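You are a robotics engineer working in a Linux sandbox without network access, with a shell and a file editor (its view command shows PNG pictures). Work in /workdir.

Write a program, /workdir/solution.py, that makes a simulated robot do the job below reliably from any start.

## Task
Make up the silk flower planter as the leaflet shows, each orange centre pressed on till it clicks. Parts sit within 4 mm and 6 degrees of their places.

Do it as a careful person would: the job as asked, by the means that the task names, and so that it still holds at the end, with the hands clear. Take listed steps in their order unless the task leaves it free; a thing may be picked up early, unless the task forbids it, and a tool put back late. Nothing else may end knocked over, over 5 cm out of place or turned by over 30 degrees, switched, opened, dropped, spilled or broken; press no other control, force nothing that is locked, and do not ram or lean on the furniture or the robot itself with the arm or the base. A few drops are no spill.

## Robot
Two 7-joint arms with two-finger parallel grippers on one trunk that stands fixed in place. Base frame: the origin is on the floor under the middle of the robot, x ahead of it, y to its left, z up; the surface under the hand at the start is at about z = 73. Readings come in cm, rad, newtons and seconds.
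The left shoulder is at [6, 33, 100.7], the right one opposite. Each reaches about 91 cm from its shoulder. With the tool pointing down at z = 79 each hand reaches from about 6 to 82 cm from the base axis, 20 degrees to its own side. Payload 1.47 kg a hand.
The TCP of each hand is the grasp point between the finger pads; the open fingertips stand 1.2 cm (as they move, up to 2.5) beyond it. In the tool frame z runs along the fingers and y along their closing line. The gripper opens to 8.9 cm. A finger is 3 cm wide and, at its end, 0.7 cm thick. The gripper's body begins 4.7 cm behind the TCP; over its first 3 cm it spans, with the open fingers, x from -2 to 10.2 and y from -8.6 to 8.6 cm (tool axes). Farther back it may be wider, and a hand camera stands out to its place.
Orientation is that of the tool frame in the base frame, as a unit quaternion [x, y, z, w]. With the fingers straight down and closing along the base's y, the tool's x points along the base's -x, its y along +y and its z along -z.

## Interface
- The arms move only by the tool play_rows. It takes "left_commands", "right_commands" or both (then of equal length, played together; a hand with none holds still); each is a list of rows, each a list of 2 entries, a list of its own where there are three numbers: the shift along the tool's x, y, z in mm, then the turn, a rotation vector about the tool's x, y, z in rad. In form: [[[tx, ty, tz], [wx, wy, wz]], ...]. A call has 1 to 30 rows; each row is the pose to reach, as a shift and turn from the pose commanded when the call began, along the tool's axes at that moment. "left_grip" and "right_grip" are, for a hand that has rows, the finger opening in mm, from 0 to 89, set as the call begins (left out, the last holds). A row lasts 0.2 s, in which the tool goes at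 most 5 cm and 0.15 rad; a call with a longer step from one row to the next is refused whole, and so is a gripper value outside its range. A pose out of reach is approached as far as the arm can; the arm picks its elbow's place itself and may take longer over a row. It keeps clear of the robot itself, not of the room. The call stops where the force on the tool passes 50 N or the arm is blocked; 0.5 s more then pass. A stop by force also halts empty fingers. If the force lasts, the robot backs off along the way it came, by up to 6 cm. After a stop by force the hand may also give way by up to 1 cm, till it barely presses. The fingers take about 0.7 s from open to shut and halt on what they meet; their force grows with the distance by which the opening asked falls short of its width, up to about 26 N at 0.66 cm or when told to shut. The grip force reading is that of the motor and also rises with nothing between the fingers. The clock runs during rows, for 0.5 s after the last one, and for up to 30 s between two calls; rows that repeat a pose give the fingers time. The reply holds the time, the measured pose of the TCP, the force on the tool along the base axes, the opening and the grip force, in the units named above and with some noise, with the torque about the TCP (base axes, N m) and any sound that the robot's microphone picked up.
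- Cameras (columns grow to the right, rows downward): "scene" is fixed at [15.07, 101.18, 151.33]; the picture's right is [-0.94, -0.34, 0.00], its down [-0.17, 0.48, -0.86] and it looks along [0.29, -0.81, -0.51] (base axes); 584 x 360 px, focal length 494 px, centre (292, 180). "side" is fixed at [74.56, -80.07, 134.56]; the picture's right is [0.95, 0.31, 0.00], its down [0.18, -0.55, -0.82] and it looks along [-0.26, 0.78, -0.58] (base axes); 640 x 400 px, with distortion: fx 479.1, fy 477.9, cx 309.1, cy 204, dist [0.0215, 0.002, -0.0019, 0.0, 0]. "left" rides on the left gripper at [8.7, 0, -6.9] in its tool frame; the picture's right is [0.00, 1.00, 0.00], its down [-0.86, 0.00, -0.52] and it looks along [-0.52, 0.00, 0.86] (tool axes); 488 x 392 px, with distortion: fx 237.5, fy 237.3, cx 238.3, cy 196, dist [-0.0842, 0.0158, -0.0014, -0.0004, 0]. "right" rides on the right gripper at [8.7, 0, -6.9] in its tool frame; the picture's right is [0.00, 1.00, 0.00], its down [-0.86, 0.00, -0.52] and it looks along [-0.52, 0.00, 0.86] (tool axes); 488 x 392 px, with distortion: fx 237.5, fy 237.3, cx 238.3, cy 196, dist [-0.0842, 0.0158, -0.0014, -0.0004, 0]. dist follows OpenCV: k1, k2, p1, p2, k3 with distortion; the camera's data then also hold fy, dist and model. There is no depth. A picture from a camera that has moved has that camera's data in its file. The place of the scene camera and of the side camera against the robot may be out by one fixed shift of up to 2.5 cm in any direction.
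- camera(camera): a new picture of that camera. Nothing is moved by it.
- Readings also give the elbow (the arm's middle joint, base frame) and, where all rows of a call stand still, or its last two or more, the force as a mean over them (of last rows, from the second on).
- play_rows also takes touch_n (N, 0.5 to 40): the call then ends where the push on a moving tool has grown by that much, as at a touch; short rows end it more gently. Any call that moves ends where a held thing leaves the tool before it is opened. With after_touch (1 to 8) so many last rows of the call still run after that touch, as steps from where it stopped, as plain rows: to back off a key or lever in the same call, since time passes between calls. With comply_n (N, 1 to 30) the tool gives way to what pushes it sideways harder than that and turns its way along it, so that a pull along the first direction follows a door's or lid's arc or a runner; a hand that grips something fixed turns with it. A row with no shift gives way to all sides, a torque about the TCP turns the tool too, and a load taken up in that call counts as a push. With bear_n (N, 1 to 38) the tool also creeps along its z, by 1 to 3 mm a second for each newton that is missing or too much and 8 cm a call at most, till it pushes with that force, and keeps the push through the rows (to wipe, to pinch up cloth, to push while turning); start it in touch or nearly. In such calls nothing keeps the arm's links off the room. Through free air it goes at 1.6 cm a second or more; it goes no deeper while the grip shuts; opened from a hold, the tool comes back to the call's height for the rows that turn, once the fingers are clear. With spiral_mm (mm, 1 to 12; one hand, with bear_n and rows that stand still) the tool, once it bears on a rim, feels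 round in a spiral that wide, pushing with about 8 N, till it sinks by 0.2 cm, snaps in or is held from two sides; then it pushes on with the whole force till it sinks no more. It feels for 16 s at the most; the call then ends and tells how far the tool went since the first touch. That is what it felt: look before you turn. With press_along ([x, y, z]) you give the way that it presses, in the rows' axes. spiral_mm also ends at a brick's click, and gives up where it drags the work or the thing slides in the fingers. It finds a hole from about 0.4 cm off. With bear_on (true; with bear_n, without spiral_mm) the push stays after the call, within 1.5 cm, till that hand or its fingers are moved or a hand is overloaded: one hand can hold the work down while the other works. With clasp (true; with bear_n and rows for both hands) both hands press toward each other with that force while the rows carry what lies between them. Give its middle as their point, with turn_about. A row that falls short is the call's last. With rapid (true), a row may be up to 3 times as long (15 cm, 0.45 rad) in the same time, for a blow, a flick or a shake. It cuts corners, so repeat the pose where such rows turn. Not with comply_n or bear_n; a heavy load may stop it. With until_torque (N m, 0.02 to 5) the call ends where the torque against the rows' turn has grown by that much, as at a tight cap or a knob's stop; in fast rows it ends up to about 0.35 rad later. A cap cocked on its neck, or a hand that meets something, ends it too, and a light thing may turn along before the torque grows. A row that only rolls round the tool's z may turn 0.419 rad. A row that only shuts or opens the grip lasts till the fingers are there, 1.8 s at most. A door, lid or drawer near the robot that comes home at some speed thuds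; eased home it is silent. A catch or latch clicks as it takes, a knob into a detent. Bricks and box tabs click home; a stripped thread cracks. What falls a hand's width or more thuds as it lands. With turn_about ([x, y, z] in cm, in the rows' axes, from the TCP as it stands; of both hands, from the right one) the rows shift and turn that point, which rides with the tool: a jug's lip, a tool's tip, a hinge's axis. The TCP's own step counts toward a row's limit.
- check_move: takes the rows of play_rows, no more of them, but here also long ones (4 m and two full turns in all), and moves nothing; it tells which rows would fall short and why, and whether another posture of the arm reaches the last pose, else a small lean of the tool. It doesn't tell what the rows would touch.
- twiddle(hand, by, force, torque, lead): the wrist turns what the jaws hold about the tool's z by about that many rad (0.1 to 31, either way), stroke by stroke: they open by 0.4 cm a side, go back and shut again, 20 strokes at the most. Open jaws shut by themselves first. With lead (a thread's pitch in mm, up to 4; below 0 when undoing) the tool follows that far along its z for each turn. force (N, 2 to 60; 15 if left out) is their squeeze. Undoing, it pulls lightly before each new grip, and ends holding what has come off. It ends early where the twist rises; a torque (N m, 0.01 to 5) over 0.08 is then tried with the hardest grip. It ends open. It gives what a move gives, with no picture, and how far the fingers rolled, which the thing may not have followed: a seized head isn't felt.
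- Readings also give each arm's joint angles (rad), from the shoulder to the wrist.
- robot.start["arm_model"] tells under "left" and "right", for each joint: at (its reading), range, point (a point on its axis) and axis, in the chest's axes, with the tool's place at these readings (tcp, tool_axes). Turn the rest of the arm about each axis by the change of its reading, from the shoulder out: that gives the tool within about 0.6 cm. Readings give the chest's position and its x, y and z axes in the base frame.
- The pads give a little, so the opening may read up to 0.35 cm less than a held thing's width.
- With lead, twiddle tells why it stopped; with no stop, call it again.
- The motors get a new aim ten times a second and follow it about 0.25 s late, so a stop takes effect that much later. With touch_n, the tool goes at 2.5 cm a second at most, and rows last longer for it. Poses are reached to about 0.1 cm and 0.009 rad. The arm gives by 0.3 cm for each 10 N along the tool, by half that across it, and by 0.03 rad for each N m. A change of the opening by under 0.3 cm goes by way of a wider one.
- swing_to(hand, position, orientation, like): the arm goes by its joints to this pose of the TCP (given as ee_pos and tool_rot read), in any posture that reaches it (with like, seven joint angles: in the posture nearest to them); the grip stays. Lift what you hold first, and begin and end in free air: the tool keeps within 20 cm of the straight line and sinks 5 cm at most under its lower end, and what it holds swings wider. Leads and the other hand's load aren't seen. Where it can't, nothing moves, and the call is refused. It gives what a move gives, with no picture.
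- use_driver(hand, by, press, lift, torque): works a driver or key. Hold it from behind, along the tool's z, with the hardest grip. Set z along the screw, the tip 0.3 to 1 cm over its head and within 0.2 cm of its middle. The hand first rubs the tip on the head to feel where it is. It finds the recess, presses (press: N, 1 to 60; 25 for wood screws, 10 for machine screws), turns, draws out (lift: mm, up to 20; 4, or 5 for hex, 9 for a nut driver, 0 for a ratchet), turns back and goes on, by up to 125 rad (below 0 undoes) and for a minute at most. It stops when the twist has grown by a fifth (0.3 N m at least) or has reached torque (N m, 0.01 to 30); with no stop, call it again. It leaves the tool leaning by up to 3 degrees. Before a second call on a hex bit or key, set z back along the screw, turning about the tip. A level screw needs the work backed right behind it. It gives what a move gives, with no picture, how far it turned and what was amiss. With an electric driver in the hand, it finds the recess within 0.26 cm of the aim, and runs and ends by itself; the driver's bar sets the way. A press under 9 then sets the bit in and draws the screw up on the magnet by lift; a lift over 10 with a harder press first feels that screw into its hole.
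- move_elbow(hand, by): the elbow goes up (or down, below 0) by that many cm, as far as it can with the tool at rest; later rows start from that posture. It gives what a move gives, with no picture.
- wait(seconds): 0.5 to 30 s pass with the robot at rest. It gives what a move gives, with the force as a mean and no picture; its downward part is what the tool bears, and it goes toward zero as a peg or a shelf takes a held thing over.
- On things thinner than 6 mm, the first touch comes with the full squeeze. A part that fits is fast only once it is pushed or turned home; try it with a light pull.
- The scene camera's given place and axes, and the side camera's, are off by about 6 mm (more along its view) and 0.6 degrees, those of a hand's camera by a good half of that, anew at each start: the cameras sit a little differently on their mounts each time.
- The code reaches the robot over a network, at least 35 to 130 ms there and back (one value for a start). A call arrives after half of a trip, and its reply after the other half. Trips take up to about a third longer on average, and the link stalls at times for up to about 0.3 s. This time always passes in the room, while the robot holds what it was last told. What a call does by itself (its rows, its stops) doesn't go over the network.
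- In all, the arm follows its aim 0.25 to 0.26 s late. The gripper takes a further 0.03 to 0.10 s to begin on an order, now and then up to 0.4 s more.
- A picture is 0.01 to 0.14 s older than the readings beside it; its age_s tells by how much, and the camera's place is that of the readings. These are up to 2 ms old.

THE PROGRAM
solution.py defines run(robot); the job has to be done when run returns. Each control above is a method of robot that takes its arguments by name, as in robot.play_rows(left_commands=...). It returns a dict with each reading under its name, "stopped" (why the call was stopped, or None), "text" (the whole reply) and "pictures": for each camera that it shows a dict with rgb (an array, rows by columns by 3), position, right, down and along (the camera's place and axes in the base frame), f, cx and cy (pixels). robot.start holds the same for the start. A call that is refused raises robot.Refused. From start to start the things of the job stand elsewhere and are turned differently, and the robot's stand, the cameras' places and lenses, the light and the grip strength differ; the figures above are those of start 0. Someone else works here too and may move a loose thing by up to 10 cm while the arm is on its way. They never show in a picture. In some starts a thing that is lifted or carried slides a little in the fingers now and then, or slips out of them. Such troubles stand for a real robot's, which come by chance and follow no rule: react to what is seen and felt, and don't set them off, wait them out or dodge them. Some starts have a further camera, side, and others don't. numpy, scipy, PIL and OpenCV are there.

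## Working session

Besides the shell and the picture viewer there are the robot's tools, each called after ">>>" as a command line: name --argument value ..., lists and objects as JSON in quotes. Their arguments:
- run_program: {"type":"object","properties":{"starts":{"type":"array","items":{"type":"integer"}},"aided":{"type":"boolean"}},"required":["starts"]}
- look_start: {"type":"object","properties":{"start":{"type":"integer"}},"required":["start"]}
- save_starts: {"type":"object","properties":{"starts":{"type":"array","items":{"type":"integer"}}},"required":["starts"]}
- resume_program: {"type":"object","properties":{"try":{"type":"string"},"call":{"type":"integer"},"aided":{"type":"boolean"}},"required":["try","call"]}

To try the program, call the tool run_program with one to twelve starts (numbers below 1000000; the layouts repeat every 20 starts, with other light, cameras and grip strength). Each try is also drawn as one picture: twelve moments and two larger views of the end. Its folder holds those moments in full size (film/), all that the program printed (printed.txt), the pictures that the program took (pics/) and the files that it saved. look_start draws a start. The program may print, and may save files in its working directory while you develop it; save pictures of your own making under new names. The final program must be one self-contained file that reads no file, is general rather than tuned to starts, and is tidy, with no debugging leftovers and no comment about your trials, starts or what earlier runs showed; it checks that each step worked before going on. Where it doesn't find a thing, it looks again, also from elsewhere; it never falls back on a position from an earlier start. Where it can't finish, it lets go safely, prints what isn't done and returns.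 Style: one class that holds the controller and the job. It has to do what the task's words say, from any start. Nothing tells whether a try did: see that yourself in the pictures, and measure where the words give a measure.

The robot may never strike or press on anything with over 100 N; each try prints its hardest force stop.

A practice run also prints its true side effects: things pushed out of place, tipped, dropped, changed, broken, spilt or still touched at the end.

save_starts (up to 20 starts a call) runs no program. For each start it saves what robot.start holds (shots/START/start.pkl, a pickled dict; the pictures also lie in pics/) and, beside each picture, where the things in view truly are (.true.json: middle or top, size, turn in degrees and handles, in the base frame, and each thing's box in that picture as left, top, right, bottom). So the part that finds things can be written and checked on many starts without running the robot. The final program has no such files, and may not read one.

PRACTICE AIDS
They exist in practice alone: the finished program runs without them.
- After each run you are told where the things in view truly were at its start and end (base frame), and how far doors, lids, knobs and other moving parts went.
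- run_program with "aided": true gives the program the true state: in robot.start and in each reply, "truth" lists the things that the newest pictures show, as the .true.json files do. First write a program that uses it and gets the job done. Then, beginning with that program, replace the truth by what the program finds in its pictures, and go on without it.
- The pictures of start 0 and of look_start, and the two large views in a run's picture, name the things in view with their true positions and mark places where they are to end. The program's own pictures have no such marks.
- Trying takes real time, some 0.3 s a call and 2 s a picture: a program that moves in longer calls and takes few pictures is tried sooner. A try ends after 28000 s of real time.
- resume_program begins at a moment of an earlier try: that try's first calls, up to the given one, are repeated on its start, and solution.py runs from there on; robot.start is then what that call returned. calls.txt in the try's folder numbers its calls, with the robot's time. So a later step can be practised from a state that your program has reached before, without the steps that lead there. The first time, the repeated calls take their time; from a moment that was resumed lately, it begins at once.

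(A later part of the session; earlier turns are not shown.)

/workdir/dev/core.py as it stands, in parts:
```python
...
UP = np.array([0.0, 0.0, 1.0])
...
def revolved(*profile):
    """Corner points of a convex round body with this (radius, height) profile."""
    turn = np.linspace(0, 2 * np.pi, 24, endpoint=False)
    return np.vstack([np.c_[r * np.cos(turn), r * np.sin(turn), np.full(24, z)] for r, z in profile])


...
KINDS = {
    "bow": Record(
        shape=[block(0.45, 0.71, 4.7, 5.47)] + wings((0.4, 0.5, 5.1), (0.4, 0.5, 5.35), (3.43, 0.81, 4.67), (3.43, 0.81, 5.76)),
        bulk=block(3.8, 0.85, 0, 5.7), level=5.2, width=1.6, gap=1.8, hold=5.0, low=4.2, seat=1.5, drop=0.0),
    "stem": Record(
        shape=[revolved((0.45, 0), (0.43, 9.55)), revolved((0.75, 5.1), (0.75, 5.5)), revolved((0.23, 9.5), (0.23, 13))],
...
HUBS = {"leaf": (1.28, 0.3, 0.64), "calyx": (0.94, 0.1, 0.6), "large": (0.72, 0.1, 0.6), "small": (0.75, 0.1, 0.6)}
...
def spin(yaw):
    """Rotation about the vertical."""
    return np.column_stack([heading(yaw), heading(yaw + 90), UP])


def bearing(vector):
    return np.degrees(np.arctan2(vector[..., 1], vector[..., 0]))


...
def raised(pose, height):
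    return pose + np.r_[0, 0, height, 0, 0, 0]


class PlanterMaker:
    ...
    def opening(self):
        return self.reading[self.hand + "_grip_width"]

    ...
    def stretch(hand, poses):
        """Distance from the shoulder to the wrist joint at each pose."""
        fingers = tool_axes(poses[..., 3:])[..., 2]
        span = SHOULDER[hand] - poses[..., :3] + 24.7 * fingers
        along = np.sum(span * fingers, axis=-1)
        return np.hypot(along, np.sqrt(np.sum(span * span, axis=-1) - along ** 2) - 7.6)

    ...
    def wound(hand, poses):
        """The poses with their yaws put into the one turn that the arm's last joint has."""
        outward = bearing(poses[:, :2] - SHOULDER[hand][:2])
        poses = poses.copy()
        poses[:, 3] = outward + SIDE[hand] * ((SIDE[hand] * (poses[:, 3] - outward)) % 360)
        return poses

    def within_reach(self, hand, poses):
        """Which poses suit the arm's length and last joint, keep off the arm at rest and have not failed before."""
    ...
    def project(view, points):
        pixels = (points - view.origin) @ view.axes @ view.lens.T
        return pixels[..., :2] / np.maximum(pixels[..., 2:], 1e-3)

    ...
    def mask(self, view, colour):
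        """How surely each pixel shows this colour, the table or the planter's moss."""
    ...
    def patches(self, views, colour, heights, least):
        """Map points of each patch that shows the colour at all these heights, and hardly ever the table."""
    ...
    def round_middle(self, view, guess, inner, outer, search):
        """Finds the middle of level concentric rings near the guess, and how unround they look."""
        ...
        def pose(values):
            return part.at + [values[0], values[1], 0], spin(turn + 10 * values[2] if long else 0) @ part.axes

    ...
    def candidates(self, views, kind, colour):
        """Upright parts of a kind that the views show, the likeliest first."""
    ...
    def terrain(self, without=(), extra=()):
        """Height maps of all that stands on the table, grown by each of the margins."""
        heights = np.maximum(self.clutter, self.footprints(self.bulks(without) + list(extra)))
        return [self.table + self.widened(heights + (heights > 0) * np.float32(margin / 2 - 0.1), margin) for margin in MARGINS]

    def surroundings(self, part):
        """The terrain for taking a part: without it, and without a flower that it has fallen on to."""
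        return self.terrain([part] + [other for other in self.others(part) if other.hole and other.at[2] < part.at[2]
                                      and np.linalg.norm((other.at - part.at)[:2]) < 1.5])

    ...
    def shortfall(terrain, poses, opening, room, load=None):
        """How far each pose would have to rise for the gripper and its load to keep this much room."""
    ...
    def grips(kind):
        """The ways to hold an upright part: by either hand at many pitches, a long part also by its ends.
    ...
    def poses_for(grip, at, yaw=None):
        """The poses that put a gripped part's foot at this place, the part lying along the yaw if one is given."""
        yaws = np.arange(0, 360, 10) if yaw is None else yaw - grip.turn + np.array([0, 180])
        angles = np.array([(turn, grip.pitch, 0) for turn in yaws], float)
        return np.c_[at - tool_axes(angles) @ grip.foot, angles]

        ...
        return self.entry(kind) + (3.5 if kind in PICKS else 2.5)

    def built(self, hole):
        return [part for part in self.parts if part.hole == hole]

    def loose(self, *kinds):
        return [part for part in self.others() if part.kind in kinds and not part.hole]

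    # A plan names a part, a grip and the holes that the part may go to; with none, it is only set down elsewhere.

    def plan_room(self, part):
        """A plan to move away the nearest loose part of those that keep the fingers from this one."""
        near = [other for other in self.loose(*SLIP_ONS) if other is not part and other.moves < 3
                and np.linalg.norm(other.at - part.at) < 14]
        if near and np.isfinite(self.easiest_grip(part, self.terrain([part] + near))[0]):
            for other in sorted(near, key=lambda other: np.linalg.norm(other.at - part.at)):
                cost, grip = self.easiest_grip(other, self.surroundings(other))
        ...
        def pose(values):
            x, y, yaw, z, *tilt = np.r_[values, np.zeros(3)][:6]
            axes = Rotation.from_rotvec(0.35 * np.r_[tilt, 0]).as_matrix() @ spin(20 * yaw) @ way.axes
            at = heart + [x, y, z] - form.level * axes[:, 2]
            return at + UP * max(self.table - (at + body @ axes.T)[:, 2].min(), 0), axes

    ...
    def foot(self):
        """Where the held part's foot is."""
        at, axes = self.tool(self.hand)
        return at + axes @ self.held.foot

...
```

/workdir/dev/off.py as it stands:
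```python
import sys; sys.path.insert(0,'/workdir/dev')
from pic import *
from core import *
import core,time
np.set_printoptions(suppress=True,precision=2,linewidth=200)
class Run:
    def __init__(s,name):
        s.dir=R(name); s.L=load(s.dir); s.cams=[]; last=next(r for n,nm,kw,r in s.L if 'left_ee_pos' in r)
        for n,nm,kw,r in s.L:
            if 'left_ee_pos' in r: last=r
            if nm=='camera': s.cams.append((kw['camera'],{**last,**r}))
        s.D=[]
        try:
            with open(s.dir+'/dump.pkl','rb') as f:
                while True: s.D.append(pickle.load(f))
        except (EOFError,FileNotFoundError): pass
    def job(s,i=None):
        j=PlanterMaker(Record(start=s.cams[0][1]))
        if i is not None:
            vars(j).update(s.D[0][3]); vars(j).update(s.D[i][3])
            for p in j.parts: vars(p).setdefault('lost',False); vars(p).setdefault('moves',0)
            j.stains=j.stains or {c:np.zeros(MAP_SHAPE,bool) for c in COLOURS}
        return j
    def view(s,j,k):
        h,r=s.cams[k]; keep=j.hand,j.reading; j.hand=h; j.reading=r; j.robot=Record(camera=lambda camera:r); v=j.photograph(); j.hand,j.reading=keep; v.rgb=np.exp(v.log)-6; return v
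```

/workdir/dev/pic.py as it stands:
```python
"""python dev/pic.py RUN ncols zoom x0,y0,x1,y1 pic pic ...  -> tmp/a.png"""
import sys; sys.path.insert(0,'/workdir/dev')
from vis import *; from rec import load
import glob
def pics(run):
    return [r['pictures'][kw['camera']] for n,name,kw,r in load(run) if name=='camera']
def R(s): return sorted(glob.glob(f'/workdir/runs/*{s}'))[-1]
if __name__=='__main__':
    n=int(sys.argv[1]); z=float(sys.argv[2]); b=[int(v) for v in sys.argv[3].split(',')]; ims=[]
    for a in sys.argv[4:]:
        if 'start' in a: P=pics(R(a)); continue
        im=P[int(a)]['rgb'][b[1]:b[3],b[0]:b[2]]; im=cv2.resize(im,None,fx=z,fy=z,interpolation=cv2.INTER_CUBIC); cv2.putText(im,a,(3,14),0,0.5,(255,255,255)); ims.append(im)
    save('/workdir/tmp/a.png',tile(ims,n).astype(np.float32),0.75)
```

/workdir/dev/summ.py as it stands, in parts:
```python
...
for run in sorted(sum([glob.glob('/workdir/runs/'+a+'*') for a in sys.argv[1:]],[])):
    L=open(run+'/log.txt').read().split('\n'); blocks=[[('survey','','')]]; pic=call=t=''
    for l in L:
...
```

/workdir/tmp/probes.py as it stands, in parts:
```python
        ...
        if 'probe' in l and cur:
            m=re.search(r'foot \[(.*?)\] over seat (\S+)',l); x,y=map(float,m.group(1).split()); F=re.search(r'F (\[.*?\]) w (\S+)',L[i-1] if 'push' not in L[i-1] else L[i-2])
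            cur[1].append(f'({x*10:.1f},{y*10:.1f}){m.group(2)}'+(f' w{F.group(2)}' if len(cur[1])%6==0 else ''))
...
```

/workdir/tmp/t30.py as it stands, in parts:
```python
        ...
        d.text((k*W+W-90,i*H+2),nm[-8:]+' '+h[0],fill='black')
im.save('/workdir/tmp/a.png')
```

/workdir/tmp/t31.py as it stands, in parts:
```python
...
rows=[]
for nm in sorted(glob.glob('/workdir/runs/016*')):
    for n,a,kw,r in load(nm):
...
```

```bash
cd /workdir; export OMP_NUM_THREADS=1 OPENBLAS_NUM_THREADS=1; cat > tmp/t32.py <<'E'
import sys; sys.path.insert(0,'/workdir/dev')
from off import *
import glob,re
tiles=[]
for nm in sorted(glob.glob('/workdir/runs/016*')):
    r=Run(nm[14:]); lines=open(nm+'/log.txt').read().split('\n')
    for i,(tag,call,npic,st,kw) in enumerate(r.D):
        if tag=='hover' and kw['part'].kind=='leaf':
            j=r.job(i); v=r.view(j,npic-1); v.open=v.open*0+1
            guess=j.foot()+HUBS['leaf'][0]*UP
            res=[j.round_middle(v,guess,a,b,0.3) for a,b in ((0.3,0.64),(0.3,0.56))]
            k=next(k for k,l in enumerate(lines) if l.startswith(f'  #{call} pic')); pr=[]
            for l in lines[k:]:
                if l.startswith('PLAN') or 'set down' in l: break
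                if 'probe' in l: pr.append((np.array(re.search(r'foot \[(.*)\]',l).group(1).split(),float),float(re.search(r'over seat (\S+)',l).group(1))))
            S=spin(j.pose[j.hand][3])
            print(nm[-3:],j.hand[0],round(j.held.pitch),j.held.turn,'w',j.opening(),*[f'{((m-guess)@S)[:2].round(2)} {u:.2f}' for m,u in res],len(pr),'probes; last',pr and ((np.r_[pr[-1][0],0]@S)[:2].round(2),pr[-1][1]))
            c=j.project(v,guess); M=np.c_[4*np.eye(2),-4*c+[120,110]]
            t=cv2.warpAffine(np.clip(v.rgb*1.2,0,255).astype(np.uint8),M,(240,220),flags=cv2.INTER_CUBIC)
            for p in j.project(v,res[0][0]+revolved((0.47,0)))[::2]: cv2.circle(t,tuple(np.rint(4*(p-c)+[120,110]).astype(int)),1,(255,0,0),-1)
            cv2.putText(t,f'{nm[-3:]} {j.opening()} {len(pr)}',(2,14),0,0.5,(255,255,255)); tiles.append(t)
while len(tiles)%7: tiles.append(tiles[0]*0)
cv2.imwrite('/workdir/tmp/a.png',np.vstack([np.hstack(tiles[i:i+7]) for i in range(0,len(tiles),7)])[...,::-1])
E
python tmp/t32.py
```

```text
309 r 0 0 w 1.86 [-0.03 -0.25] 0.35 [-0.03 -0.27] 0.37 6 probes; last (array([0.18, 0.06]), 0.02)
309 r 0 0 w 1.83 [ 0.05 -0.28] 0.41 [ 0.05 -0.32] 0.43 8 probes; last (array([0.11, 0.17]), -0.04)
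330 r 0 0 w 1.85 [ 0.12 -0.21] 0.47 [ 0.11 -0.24] 0.48 1 probes; last (array([0.02, 0.  ]), -0.03)
330 r 0 0 w 1.84 [ 0.04 -0.22] 0.51 [ 0.03 -0.26] 0.53 1 probes; last (array([0.04, 0.02]), -0.03)
396 l 0 0 w 1.86 [ 0.06 -0.07] 0.05 [ 0.06 -0.07] 0.06 1 probes; last (array([0.04, 0.02]), 0.05)
396 l -8 0 w 2.07 [-0.17 -0.13] 0.13 [-0.16 -0.13] 0.17 1 probes; last (array([-0.06,  0.04]), 3.5)
396 l 0 0 w 1.83 [-0.05 -0.12] 0.08 [-0.05 -0.12] 0.09 1 probes; last (array([ 0.06, -0.  ]), -0.06)
396 r 0 0 w 2.07 [ 0.07 -0.17] 0.20 [ 0.06 -0.18] 0.26 1 probes; last (array([-0.04,  0.  ]), 3.66)
396 r 0 0 w 1.84 [ 0.03 -0.24] 0.26 [ 0.03 -0.27] 0.32 2 probes; last (array([ 0.13, -0.  ]), 0.03)
419 l 0 0 w 1.84 [ 0.04 -0.18] 0.07 [ 0.04 -0.18] 0.08 4 probes; last (array([0.09, 0.04]), 0.06)
419 r 0 0 w 1.84 [ 0.03 -0.19] 0.42 [ 0.03 -0.22] 0.47 2 probes; last (array([ 0.05, -0.11]), 0.09)
419 l -8 0 w 1.79 [ 0.12 -0.15] 0.11 [ 0.12 -0.16] 0.13 3 probes; last (array([-0.11,  0.15]), 0.05)
424 l -16 0 w 1.7 [ 0.37 -0.12] 0.45 [ 0.37 -0.13] 0.48 1 probes; last (array([-0.13, -0.01]), -0.02)
424 l 0 0 w 1.9 [ 0.08 -0.01] 0.11 [ 0.08 -0.01] 0.12 1 probes; last (array([0.03, 0.08]), 0.04)
424 r 0 0 w 1.85 [ 0.05 -0.26] 0.41 [ 0.05 -0.28] 0.43 3 probes; last (array([0.11, 0.04]), -0.05)
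448 r 0 0 w 2.01 [-0.09 -0.15] 0.40 [-0.09 -0.17] 0.45 1 probes; last (array([0.06, 0.06]), 0.01)
448 r 0 0 w 2.07 [-0.1  -0.13] 0.43 [-0.1  -0.14] 0.48 2 probes; last (array([-0.08,  0.09]), 3.53)
448 r 0 0 w 2.05 [-0.14 -0.11] 0.44 [-0.14 -0.13] 0.48 2 probes; last (array([0.17, 0.04]), -0.07)
448 l 0 0 w 1.87 [ 0.   -0.04] 0.11 [ 0.   -0.05] 0.11 1 probes; last (array([0.04, 0.02]), -0.03)
465 r 0 0 w 1.87 [ 0.16 -0.2 ] 0.37 [ 0.16 -0.23] 0.39 1 probes; last (array([-0.08, -0.01]), -0.02)
465 l -16 0 w 1.7 [-0.25 -0.16] 0.59 [-0.25 -0.16] 0.59 2 probes; last (array([-0.09,  0.04]), -0.06)
465 l -8 0 w 2.03 [ 0.16 -0.15] 0.14 [ 0.16 -0.16] 0.16 4 probes; last (array([-0.2 , -0.01]), 0.01)
487 l -8 0 w 1.69 [ 0.39 -0.16] 0.31 [ 0.39 -0.16] 0.35 10 probes; last (array([ 0.02, -0.01]), 2.43)
487 l 8 0 w 2.07 [ 0.   -0.08] 0.20 [ 0.  -0.1] 0.27 1 probes; last (array([0.09, 0.07]), 0.07)
487 l 8 0 w 2.07 [ 0.02 -0.09] 0.23 [ 0.02 -0.11] 0.30 1 probes; last (array([0.09, 0.07]), 0.07)
487 l 0 0 w 1.99 [-0.08 -0.1 ] 0.10 [-0.08 -0.1 ] 0.09 2 probes; last (array([ 0.08, -0.  ]), 0.1)
503 l 0 0 w 1.81 [ 0.1  -0.02] 0.07 [ 0.1  -0.02] 0.09 1 probes; last (array([-0.03,  0.05]), -0.02)
503 l 0 0 w 1.85 [ 0.24 -0.02] 0.07 [ 0.24 -0.02] 0.09 1 probes; last (array([-0.05, -0.03]), 0.09)
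503 l 0 0 w 1.85 [ 0.11 -0.05] 0.10 [ 0.11 -0.05] 0.12 1 probes; last (array([-0.1 ,  0.06]), 0.01)
520 r 0 0 w 2.06 [-0.01 -0.05] 0.42 [-0.04 -0.13] 0.47 1 probes; last (array([-0.  ,  0.06]), 3.59)
520 r 0 0 w 1.84 [ 0.12 -0.16] 0.48 [ 0.12 -0.19] 0.52 1 probes; last (array([-0.05, -0.04]), 0.03)
520 r 0 0 w 1.83 [ 0.16 -0.15] 0.45 [ 0.16 -0.18] 0.48 1 probes; last (array([0.04, 0.04]), 0.06)
520 l 0 0 w 2.04 [-0.03 -0.07] 0.10 [-0.03 -0.08] 0.11 1 probes; last (array([0.03, 0.01]), 0.04)
```

View /workdir/tmp/a.png

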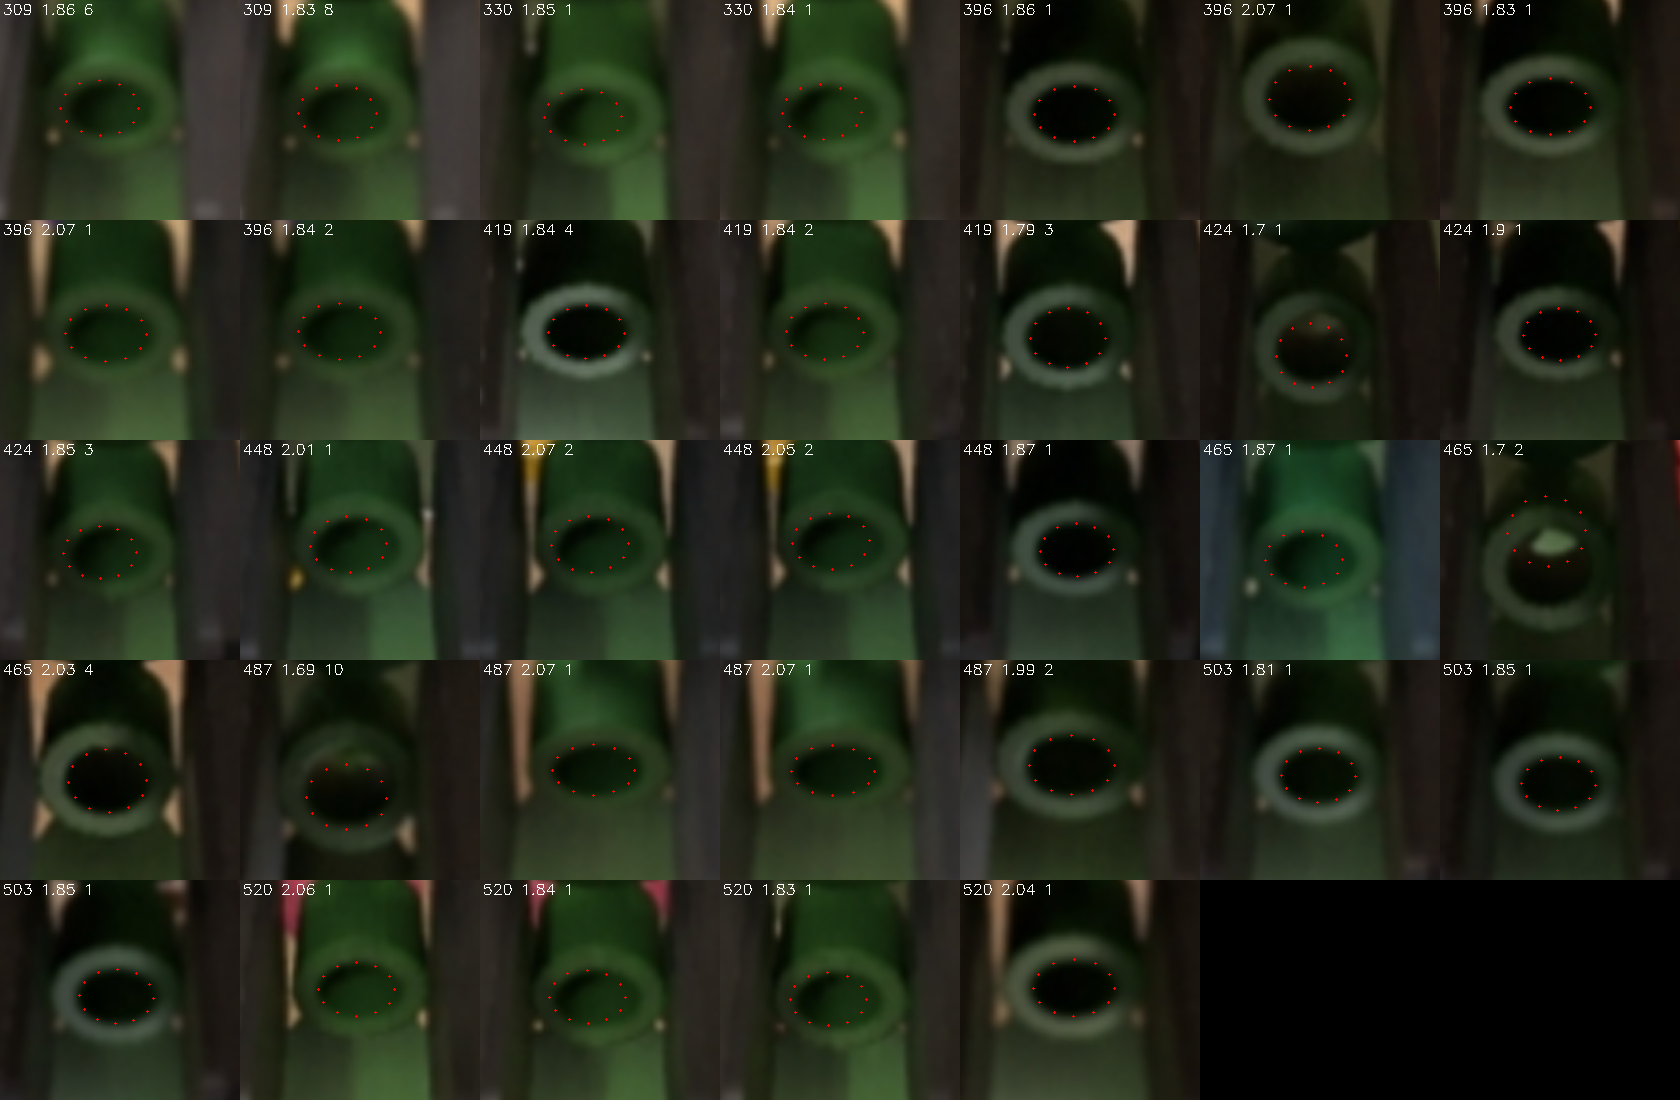

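```bash
cd /workdir; awk '/#190 /,/#262 /' runs/016_start487/log.txt | cut -c1-230
```

```text
(no output)
```

```bash
cd /workdir; n=$(grep -n '#199 ' runs/016_start487/log.txt | cut -d: -f1); sed -n "$((n-16)),$((n+75))p" runs/016_start487/log.txt | cut -c1-250
```

```text
  #186 t320 l n30 [65.88, 6.68, 84.92] F [-0.4, 1.9, -0.4] w 0.9 {'touch_n': 5}  
  #187 t321 l n4 [65.88, 6.7, 84.78] F [-1.5, 1.5, 2.2] w 0.9 {'touch_n': 5}  
  probe [0. 0.] foot [-0.07  0.06] over seat 0.01 over entry -3.19 
  #188 t322 l n3 [65.9, 6.66, 84.54] F [0.4, 0.0, -0.7] w 1.68 {'left_grip': 17.0}  
  #189 t325 l n9 [65.93, 6.61, 90.86] F [-0.8, -0.5, 0.3] w 1.68   
  TRUE [('stem', [0.2, -0.2], 8.2, -90.0, 1)]
  #191 t327 l n7 [59.52, -4.02, 96.76] F [0.0, 0.6, -0.5] w 8.83 {'left_grip': 89.0}  
  #192 pic37 left
  review bow bow 0.5 0.74 TRUE None
PLAN leaf ['yellow'] [41.3 36.  73. ] left -8 0
  #194 t336 l n14 [41.76, 36.24, 81.84] F [0.1, -0.2, 0.4] w 4.95 {'left_grip': 50.0}  
  #195 pic38 left
  inspect leaf [ 0.06 -0.07  0.  ] -0.2 0.86
  grasp [41.7 36.  75.9 33.6 -8.   0. ] 5.6
  #197 t338 l n5 [41.76, 35.96, 77.77] F [-0.6, 0.1, -0.5] w 3.25 {'left_grip': 33.0}  
  #198 t340 l n7 [41.78, 35.96, 75.94] F [0.4, 0.7, 0.6] w 3.25 {'touch_n': 4}  
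  #199 t341 l n1 [41.77, 35.97, 76.11] F [-0.8, -0.3, 0.6] w 1.69 {'left_grip': 0.0} stopped in row 1 (left hand): the force on the tool passed its limit at 50 N (the readings are from after the stop); the commanded pose is now the measured one 
  #200 t343 l n6 [41.82, 35.93, 79.07] F [-1.0, 0.1, -0.1] w 1.69   
  setting yellow [66.  -1.7 83.6 90.4 -8.   0. ] 0.6
  #202 t348 l n19 [65.9, -1.77, 93.18] F [0.3, -0.2, 0.5] w 1.69   
  #203 pic39 left
  hub [0. 0. 0.] inf w 1.69
  #204 t350 l n7 [66.01, -1.79, 91.03] F [-0.2, 0.3, 0.1] w 1.69   
  #205 t351 l n24 [66.04, -1.69, 90.57] F [-0.3, 0.5, 0.8] w 1.69 {'touch_n': 2.5} stopped in row 5 (left hand): touch;  
  probe [0. 0.] foot [0.03 0.06] over seat 7.01 over entry -0.04 
  #206 t353 l n3 [66.11, -1.65, 91.1] F [-0.8, 0.0, 0.5] w 1.69   
  #207 t354 l n2 [66.02, -1.83, 90.98] F [0.8, 0.5, -0.8] w 1.69   
  #208 t359 l n24 [66.02, -1.9, 87.68] F [-0.5, 0.5, -0.8] w 1.69 {'touch_n': 2.5}  
  #209 t361 l n30 [65.99, -1.88, 87.17] F [-0.3, -0.2, 0.7] w 1.69 {'touch_n': 2.5} stopped in row 6 (left hand): touch;  
  probe [-0.02 -0.12] foot [-0.05 -0.15] over seat 3.61 over entry -3.44 
  #210 t362 l n3 [66.01, -1.92, 87.69] F [1.0, -0.4, 0.2] w 1.69   
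  #211 t363 l n2 [65.98, -1.67, 87.65] F [-0.2, -0.2, 0.5] w 1.69   
  #212 t366 l n30 [66.05, -1.75, 87.19] F [0.5, 0.4, 0.9] w 1.69 {'touch_n': 2.5} stopped in row 7 (left hand): touch;  
  probe [0.   0.03] foot [ 0.04 -0.  ] over seat 3.63 over entry -3.42 
  #213 t367 l n3 [66.01, -1.71, 87.73] F [-0.6, -0.4, 0.9] w 1.69   
  #214 t368 l n2 [65.99, -1.73, 87.58] F [-0.2, 0.2, 0.2] w 1.69   
  #215 t369 l n1 [66.04, -1.56, 87.71] F [0.4, 0.2, -0.7] w 1.69   
  #216 t369 l n1 [65.9, -1.62, 87.69] F [0.4, 0.4, -0.8] w 1.69   
  #217 t373 l n30 [65.99, -1.68, 86.0] F [0.3, -0.1, -0.6] w 1.69 {'touch_n': 2.5} stopped in row 17 (left hand): touch;  
  probe [-0.05  0.1 ] foot [-0.03  0.03] over seat 2.44 over entry -4.61 
  #218 t375 l n3 [65.96, -1.69, 86.48] F [0.3, -1.2, -1.1] w 1.69   
  #219 t376 l n2 [66.05, -1.83, 86.52] F [-1.1, -0.2, 0.1] w 1.69   
  #220 t378 l n26 [66.01, -1.85, 85.79] F [-0.4, -0.3, -0.3] w 1.69 {'touch_n': 2.5} stopped in row 8 (left hand): touch;  
  probe [ 0.03 -0.07] foot [ 0.01 -0.12] over seat 2.23 over entry -4.82 
  #221 t379 l n3 [65.99, -1.82, 86.32] F [-0.6, 0.6, -0.8] w 1.69   
  #222 t380 l n2 [66.06, -1.72, 86.55] F [0.7, -0.2, 0.6] w 1.69   
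  #223 t382 l n26 [66.13, -1.76, 85.94] F [-1.0, -2.3, -0.9] w 1.69 {'touch_n': 2.5} stopped in row 7 (left hand): touch;  
  probe [0.08 0.03] foot [ 0.12 -0.03] over seat 2.38 over entry -4.67 
  #224 t383 l n3 [66.08, -1.73, 86.48] F [-0.8, -0.4, -0.5] w 1.69   
  #225 t384 l n2 [66.08, -1.67, 86.46] F [0.3, -1.9, 0.5] w 1.69   
  #226 t387 l n26 [66.02, -1.64, 85.84] F [-0.1, -2.0, 1.4] w 1.69 {'touch_n': 2.5} stopped in row 9 (left hand): touch;  
  probe [0.03 0.13] foot [0.   0.07] over seat 2.28 over entry -4.77 
  #227 t388 l n3 [66.0, -1.56, 86.22] F [0.2, -2.6, -1.2] w 1.69   
  #228 t389 l n2 [65.99, -1.69, 86.54] F [-0.1, -0.5, -0.5] w 1.69   
  #229 t390 l n1 [65.9, -1.77, 86.51] F [0.6, -0.5, 0.1] w 1.69   
  #230 t393 l n26 [65.92, -1.95, 85.35] F [0.8, 0.3, -0.4] w 1.69 {'touch_n': 2.5} stopped in row 12 (left hand): touch;  
  probe [-0.1  -0.07] foot [-0.1 -0.2] over seat 1.79 over entry -5.26 
  #231 t394 l n3 [65.84, -1.86, 85.84] F [-0.3, -1.6, 0.0] w 1.69   
  #232 t396 l n3 [65.91, -1.88, 86.43] F [0.4, -0.9, 0.5] w 1.69   
  #233 t396 l n1 [65.86, -1.84, 86.41] F [0.1, -1.1, -0.7] w 1.69   
  #234 t397 l n1 [65.96, -1.8, 86.53] F [-0.2, -1.7, 0.2] w 1.69   
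  #235 t400 l n26 [65.99, -1.75, 85.34] F [-0.7, -2.1, 1.0] w 1.69 {'touch_n': 2.5} stopped in row 13 (left hand): touch;  
  probe [-0.1  -0.05] foot [-0.03 -0.04] over seat 1.78 over entry -5.27 
  #236 t402 l n3 [65.94, -1.72, 85.89] F [0.3, -1.6, 0.2] w 1.69   
  #237 t403 l n3 [66.05, -1.65, 86.4] F [-0.2, -3.2, -1.5] w 1.69   
  #238 t404 l n1 [65.99, -1.58, 86.48] F [0.1, -3.3, -0.9] w 1.69   
  #239 t406 l n26 [66.03, -1.69, 85.99] F [0.1, -2.7, 0.0] w 1.69 {'touch_n': 2.5} stopped in row 7 (left hand): touch;  
  probe [0.  0.2] foot [0.01 0.02] over seat 2.43 over entry -4.62 
  #240 t407 l n3 [65.99, -1.61, 86.5] F [0.9, -4.6, -0.8] w 1.69   
  #241 t410 l n13 [66.09, -1.43, 92.16] F [-1.4, 0.2, 0.3] w 1.69   
MISHAP the leaf would not go into its place
  set down [48.3 15.  76.2 20.  -8.   0. ] part pitch -8 rise 0
  #243 t418 l n14 [57.39, 6.84, 86.27] F [0.8, -0.7, -0.6] w 0.0  stopped in row 7 (left hand): the held thing left the tool; the commanded pose is now the measured one 
  #244 t419 l n3 [57.36, 6.71, 86.37] F [-0.3, -0.5, -0.6] w 0.0   
MISHAP the green leaf slipped out of the fingers
  #246 t422 l n7 [52.14, 4.53, 94.72] F [-0.2, 0.1, 0.6] w 8.87 {'left_grip': 89.0}  
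  #247 pic40 left
  #249 t425 l n12 [57.16, 1.18, 94.46] F [0.1, -0.4, 0.2] w 8.87 {'left_grip': 89.0}  
  #250 pic41 left
  #252 t429 l n13 [62.38, 5.6, 94.58] F [-0.5, 0.7, -0.1] w 8.87 {'left_grip': 89.0}  
  #253 pic42 left
  #255 t435 l n20 [57.58, 3.01, 85.25] F [-0.2, 0.0, 0.2] w 8.87 {'left_grip': 89.0}  
  #256 t437 l n5 [56.95, 2.75, 82.14] F [-0.1, 0.0, -0.4] w 8.87 {'left_grip': 89.0}  
  #257 pic43 left
  #259 t441 l n19 [57.98, 2.09, 82.08] F [0.6, 1.2, 0.1] w 8.87 {'left_grip': 89.0}  
  #260 pic44 left
  #262 t446 l n18 [57.11, 3.08, 82.16] F [-0.8, -0.1, 0.3] w 8.87 {'left_grip': 89.0}  
  #263 pic45 left
  BLOB leaf [57.8  3.1 74. ] 597 3
  WAYS [(0, 0.0, None, 0.52), (180, 1.2, None, 0.49), (70, 0.9, None, 0.45), (70, 0.9, None, 0.44), (0, 0.0, None, 0.52), (14, 0.2, None, 0.51)]
  FOUND leaf [57.6  3.6 73. ] tilt 0 None 0.52 TRUE ([-1.1, 2.5], -0.3, 'yaw', np.float64(-59.4), 'tilt', 74)
PLAN centre [] [58.4  0.1 73. ] left 8 0
```

```bash
cd /workdir; export OMP_NUM_THREADS=1 OPENBLAS_NUM_THREADS=1; cat > tmp/t33.py <<'E'
import sys; sys.path.insert(0,'/workdir/dev')
from off import *
ims=[]
for nm in ('016_start309','016_start330'):
    r=Run(nm); j=r.job(len(r.D)-1); j.held=None
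    for p in j.loose('leaf'):
        T=j.surroundings(p); print(nm,p.at,bearing(p.axes[:,0]))
        for g in j.grips('leaf'):
            if g.hand=='left':
                P=j.wound('left',j.poses_for(g,p.at,bearing(p.axes[:,0])))
                print(g.pitch,g.turn,P[:,3],j.stretch('left',raised(P,3.5)),j.within_reach('left',P),j.shortfall(T,P,g.opening,0))
    H=j.terrain()[0]-j.table
    ims.append(cv2.applyColorMap(np.uint8(np.clip(H*9,0,255)),cv2.COLORMAP_TURBO)[::-1,::-1])
    ims.append(cv2.resize(cv2.imread(glob.glob(r.dir+'/film/*')[0]),(529,381)))
cv2.imwrite('/workdir/tmp/a.png',np.vstack([np.hstack(ims[:2]),np.hstack(ims[2:])]))
E
python tmp/t33.py; grep -h '^parts' runs/016_start465/log.txt
```

```text
016_start309 [81.4  25.16 73.02] 8.446971637714505
0 0 [  8.45 188.45] [68.31 68.26] [False False] [20.37 19.87]
8 0 [  8.45 188.45] [64.75 71.98] [False False] [18.5  21.45]
-8 0 [  8.45 188.45] [72.02 64.7 ] [False False] [21.45 18.5 ]
16 0 [  8.45 188.45] [61.36 75.81] [ True False] [16.73 22.64]
-16 0 [  8.45 188.45] [75.85 61.31] [False  True] [22.64 16.73]
0 90 [278.45  98.45] [68.16 68.33] [False False] [17.26 19.76]
8 90 [278.45  98.45] [67.41 69.21] [False False] [ 8.34 21.14]
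-8 90 [278.45  98.45] [69.04 67.59] [False False] [18.95 17.81]
16 90 [278.45  98.45] [66.8  70.21] [False False] [-0.38 22.65]
-16 90 [278.45  98.45] [70.04 66.98] [False False] [20.3  16.22]
24 90 [278.45  98.45] [66.32 71.37] [False False] [-0.37 24.75]
-24 90 [278.45  98.45] [71.2 66.5] [False False] [21.8  14.67]
31 90 [278.45  98.45] [66.03 72.51] [False False] [-0.35 26.2 ]
-31 90 [278.45  98.45] [72.34 66.21] [False False] [22.79 12.47]
016_start330 [76.4  20.29 73.03] 178.3074403176247
0 0 [178.31  -1.69] [64.   64.03] [ True  True] [9.37 9.12]
8 0 [178.31  -1.69] [67.8  60.39] [False  True] [10.63  7.98]
-8 0 [178.31  -1.69] [60.36 67.82] [ True False] [ 7.98 10.63]
16 0 [178.31  -1.69] [71.69 56.92] [False  True] [13.93  6.66]
-16 0 [178.31  -1.69] [56.89 71.72] [ True False] [ 6.66 13.93]
0 90 [ 88.31 268.31] [64.06 63.88] [False  True] [9.96 9.96]
8 90 [ 88.31 268.31] [64.62 63.47] [False  True] [12.34  4.34]
-8 90 [ 88.31 268.31] [63.65 64.44] [ True False] [ 4.6  12.34]
16 90 [ 88.31 268.31] [65.31 63.19] [False  True] [13.36  2.6 ]
-16 90 [ 88.31 268.31] [63.37 65.13] [ True False] [ 3.61 13.36]
24 90 [ 88.31 268.31] [66.15 63.06] [False  True] [14.37  5.17]
-24 90 [ 88.31 268.31] [63.24 65.98] [ True False] [ 5.17 14.37]
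31 90 [ 88.31 268.31] [67.03 63.08] [False  True] [15.37 10.97]
-31 90 [ 88.31 268.31] [63.26 66.86] [ True False] [10.97 15.31]
parts [('large', 'pur', [49.3, -8.8], 0.85), ('large', 'pin', [38.2, -12.1], 0.84), ('bow', 'red', [43.6, 2.3], 0.84), ('large', 'yel', [59.2, -29.5], 0.83), ('small', 'pur', [65.2, -21.8], 0.82), ('leaf', 'gre', [34.7, 1.4], 0.82), ('leaf', 'gre', [77.8, 24.8], 0.81), ('calyx', 'gre', [43.7, 9.5], 0.81), ('leaf', 'gre', [61.7, 24.4], 0.81), ('calyx', 'gre', [36.9, 14.2], 0.8), ('centre', 'ora', [68.3, -6.5], 0.8), ('calyx', 'gre', [45.4, 21.0], 0.8), ('centre', 'ora', [56.4, -21.2], 0.78), ('stem', 'gre', [62.6, 11.5], 0.78), ('small', 'pin', [46.2, -33.8], 0.74), ('stem', 'gre', [58.8, 11.8], 0.73), ('stem', 'gre', [55.0, 12.1], 0.72), ('centre', 'ora', [35.3, -18.4], 0.7), ('small', 'yel', [38.6, 33.4], 0.62)]
```

View /workdir/tmp/a.png

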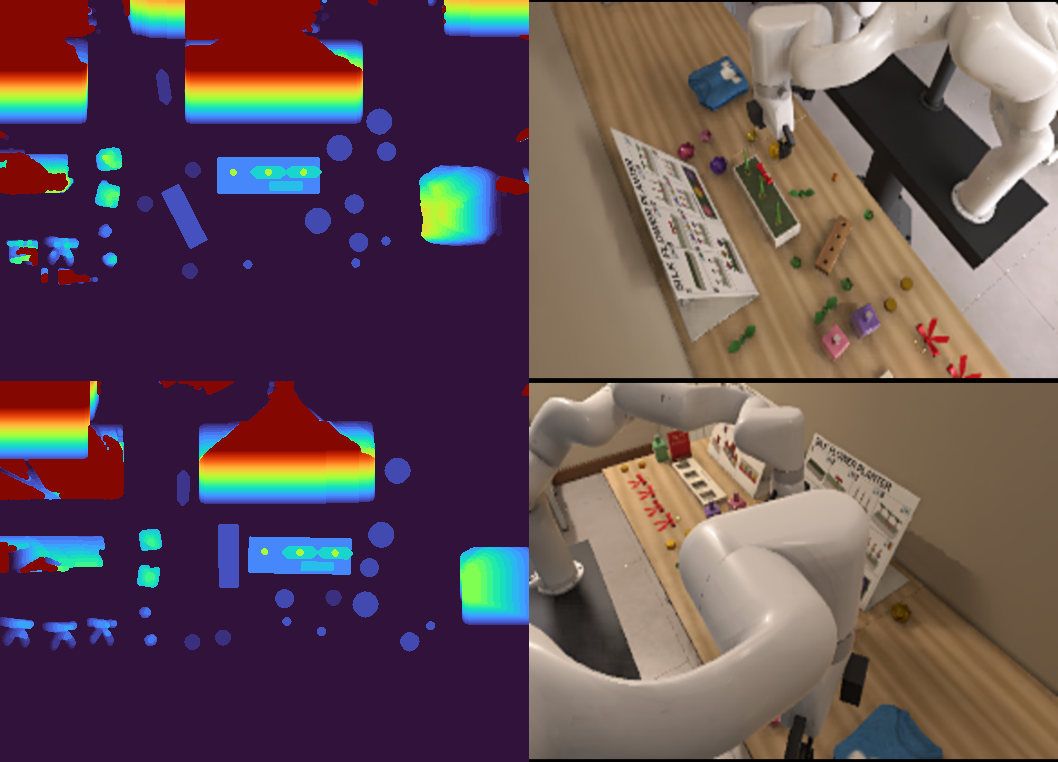

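```bash
cd /workdir; export OMP_NUM_THREADS=1 OPENBLAS_NUM_THREADS=1; cat > tmp/t34.py <<'E'
import sys; sys.path.insert(0,'/workdir/dev')
from off import *
r=Run('016_start465'); j=r.job(0); n=r.D[0][2]; print(n)
views=[r.view(j,k) for k in range(n)]
j.parts=[]
for kind,col in (('small','yellow'),('large','yellow'),('centre','orange')):
    print(kind,col,[(p.at[:2].round(1),round(p.overlap,2)) for p in j.candidates(views,kind,col)])
    print([(p.mean(0).round(1),np.round(cv2.minAreaRect(p.astype(np.float32))[1],1)) for p in j.patches(views,col,[KINDS[kind].level],1.5) if len(p)>5])
tiles=[]
for at in ([36.7,-24.9,74.4],[38.6,33.4,74.4]):
    k=0
    for v in views:
        c=j.project(v,np.array(at))
        if 20<c[0]<470 and 20<c[1]<330 and k<6:
            k+=1
            M=np.c_[4*np.eye(2),-4*c+[100,100]]
            t=cv2.warpAffine(np.clip(v.rgb*1.2,0,255).astype(np.uint8),M,(200,200),flags=cv2.INTER_CUBIC)
            m=cv2.warpAffine(np.dstack([j.mask(v,'yellow'),j.mask(v,'table'),j.mask(v,'orange')])*255,M,(200,200)).astype(np.uint8)
            tiles.append(np.vstack([t,m]))
    tiles+=[tiles[0]*0]*(6-k)
cv2.imwrite('/workdir/tmp/a.png',np.vstack([np.hstack(tiles[i:i+6]) for i in range(0,12,6)])[...,::-1])
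E
python tmp/t34.py
```

```text
25
small yellow [(array([ 59. , -28.9]), np.float64(0.67)), (array([38.6, 33.4]), np.float64(0.62)), (array([45.3, 34.5]), np.float64(0.59))]
[(array([ 36.5, -24.4]), array([3.7, 2.6])), (array([38.4, 33.3]), array([2.8, 2.8])), (array([45.3, 34.6]), array([3. , 2.8])), (array([ 59.3, -29.7]), array([5.5, 5.8])), (array([ 78.5, -16.7]), array([7.5, 5.5])), (array([ 75.8, -19.9]), array([0.2, 0.8])), (array([83.6,  6.3]), array([0.8, 0.8]))]
large yellow [(array([ 59.3, -29.5]), np.float64(0.83)), (array([39.8, 33.3]), np.float64(0.32)), (array([46. , 33.9]), np.float64(0.31)), (array([ 76.3, -16.1]), np.float64(0.25))]
[(array([ 36.5, -24.4]), array([3.7, 2.6])), (array([38.4, 33.3]), array([2.8, 2.8])), (array([45.3, 34.6]), array([3. , 2.8])), (array([ 59.3, -29.7]), array([5.5, 5.8])), (array([ 78.5, -16.7]), array([7.5, 5.5])), (array([ 75.8, -19.9]), array([0.2, 0.8])), (array([83.6,  6.3]), array([0.8, 0.8]))]
centre orange [(array([68.3, -6.5]), np.float64(0.8)), (array([ 56.4, -21.2]), np.float64(0.78)), (array([ 35.3, -18.4]), np.float64(0.7))]
[(array([ 35.4, -18.4]), array([1.8, 1.2])), (array([ 56.4, -21.1]), array([1.5, 1.2])), (array([68.3, -6.4]), array([1.2, 1.2]))]
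```

View /workdir/tmp/a.png

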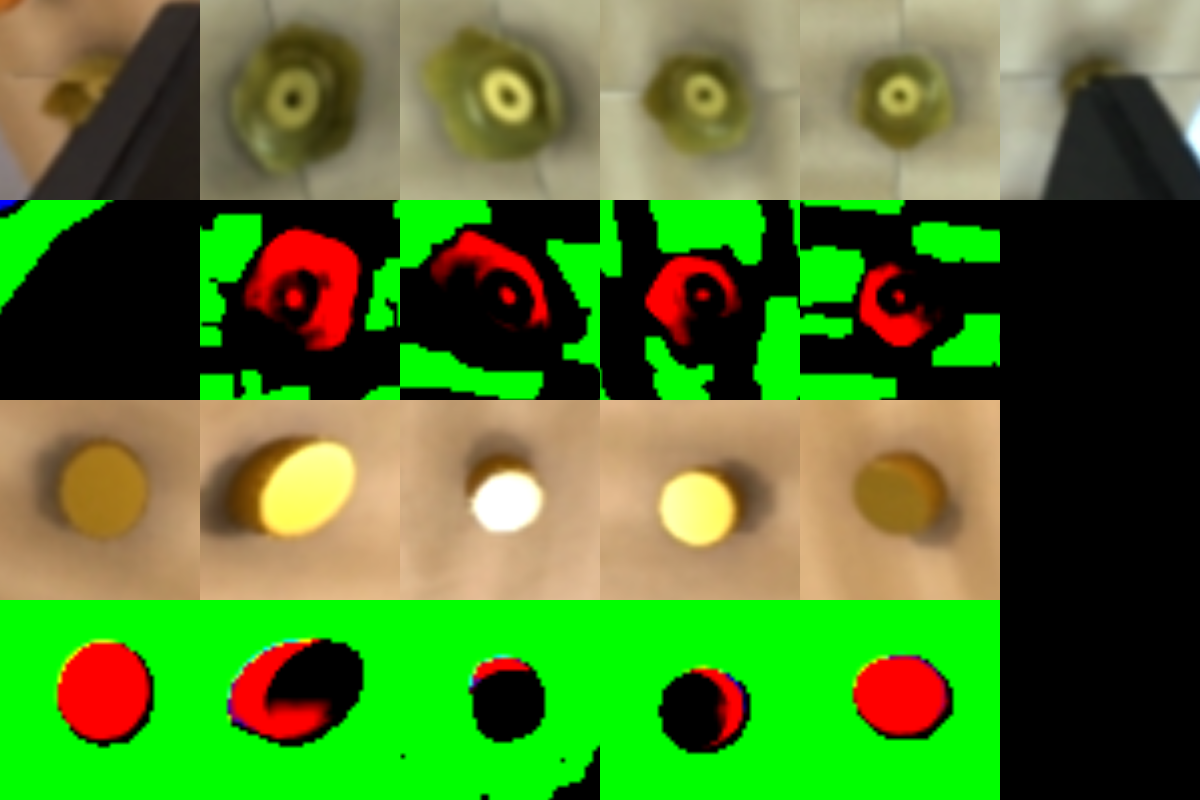

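```bash
cd /workdir; export OMP_NUM_THREADS=1 OPENBLAS_NUM_THREADS=1; cat > tmp/t35.py <<'E'
import sys; sys.path.insert(0,'/workdir/dev')
from off import *
r=Run('016_start465'); j=r.job(0); print(j.wood)
T=[]
for k in (1,3,13,14,15,16):
    v=r.view(j,k); T.append(np.vstack([np.clip(v.rgb,0,255).astype(np.uint8)[:340],(np.dstack([j.mask(v,'yellow'),j.mask(v,'table')*.6,j.mask(v,'orange')])*255).astype(np.uint8)[:340]]))
cv2.imwrite('/workdir/tmp/a.png',np.vstack([np.hstack(T[:3]),np.hstack(T[3:])])[...,::-1])
for nm in sorted(glob.glob('/workdir/runs/016*')):
    r=Run(nm[14:])
    if r.D: print(nm[-3:],{h:(np.exp(w).round(),(-np.diff(w)).round(2)) for h,w in r.D[0][3]['wood'].items()})
E
python tmp/t35.py
```

```text
{'left': array([5.03, 4.79, 4.44], dtype=float32), 'right': array([4.77, 4.62, 4.32], dtype=float32)}
309 {'left': (array([120.,  98.,  82.], dtype=float32), array([0.2 , 0.18], dtype=float32)), 'right': (array([171., 133.,  94.], dtype=float32), array([0.25, 0.35], dtype=float32))}
330 {'left': (array([158., 123.,  83.], dtype=float32), array([0.25, 0.4 ], dtype=float32)), 'right': (array([171., 136.,  95.], dtype=float32), array([0.23, 0.35], dtype=float32))}
396 {'left': (array([144., 110.,  75.], dtype=float32), array([0.27, 0.39], dtype=float32)), 'right': (array([154., 125.,  88.], dtype=float32), array([0.21, 0.35], dtype=float32))}
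419 {'left': (array([172., 140., 104.], dtype=float32), array([0.21, 0.3 ], dtype=float32)), 'right': (array([156., 122.,  88.], dtype=float32), array([0.25, 0.33], dtype=float32))}
424 {'left': (array([135., 104.,  74.], dtype=float32), array([0.26, 0.35], dtype=float32)), 'right': (array([136., 108.,  78.], dtype=float32), array([0.23, 0.32], dtype=float32))}
448 {'left': (array([132., 109.,  83.], dtype=float32), array([0.2 , 0.26], dtype=float32)), 'right': (array([141., 116.,  89.], dtype=float32), array([0.2 , 0.26], dtype=float32))}
465 {'left': (array([153., 120.,  85.], dtype=float32), array([0.24, 0.35], dtype=float32)), 'right': (array([117., 102.,  75.], dtype=float32), array([0.14, 0.3 ], dtype=float32))}
487 {'left': (array([143., 112.,  80.], dtype=float32), array([0.24, 0.34], dtype=float32)), 'right': (array([128., 102.,  73.], dtype=float32), array([0.23, 0.34], dtype=float32))}
503 {'left': (array([146., 116.,  87.], dtype=float32), array([0.23, 0.29], dtype=float32)), 'right': (array([155., 117.,  82.], dtype=float32), array([0.28, 0.35], dtype=float32))}
520 {'left': (array([161., 125.,  86.], dtype=float32), array([0.25, 0.37], dtype=float32)), 'right': (array([161., 129.,  88.], dtype=float32), array([0.22, 0.38], dtype=float32))}
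```

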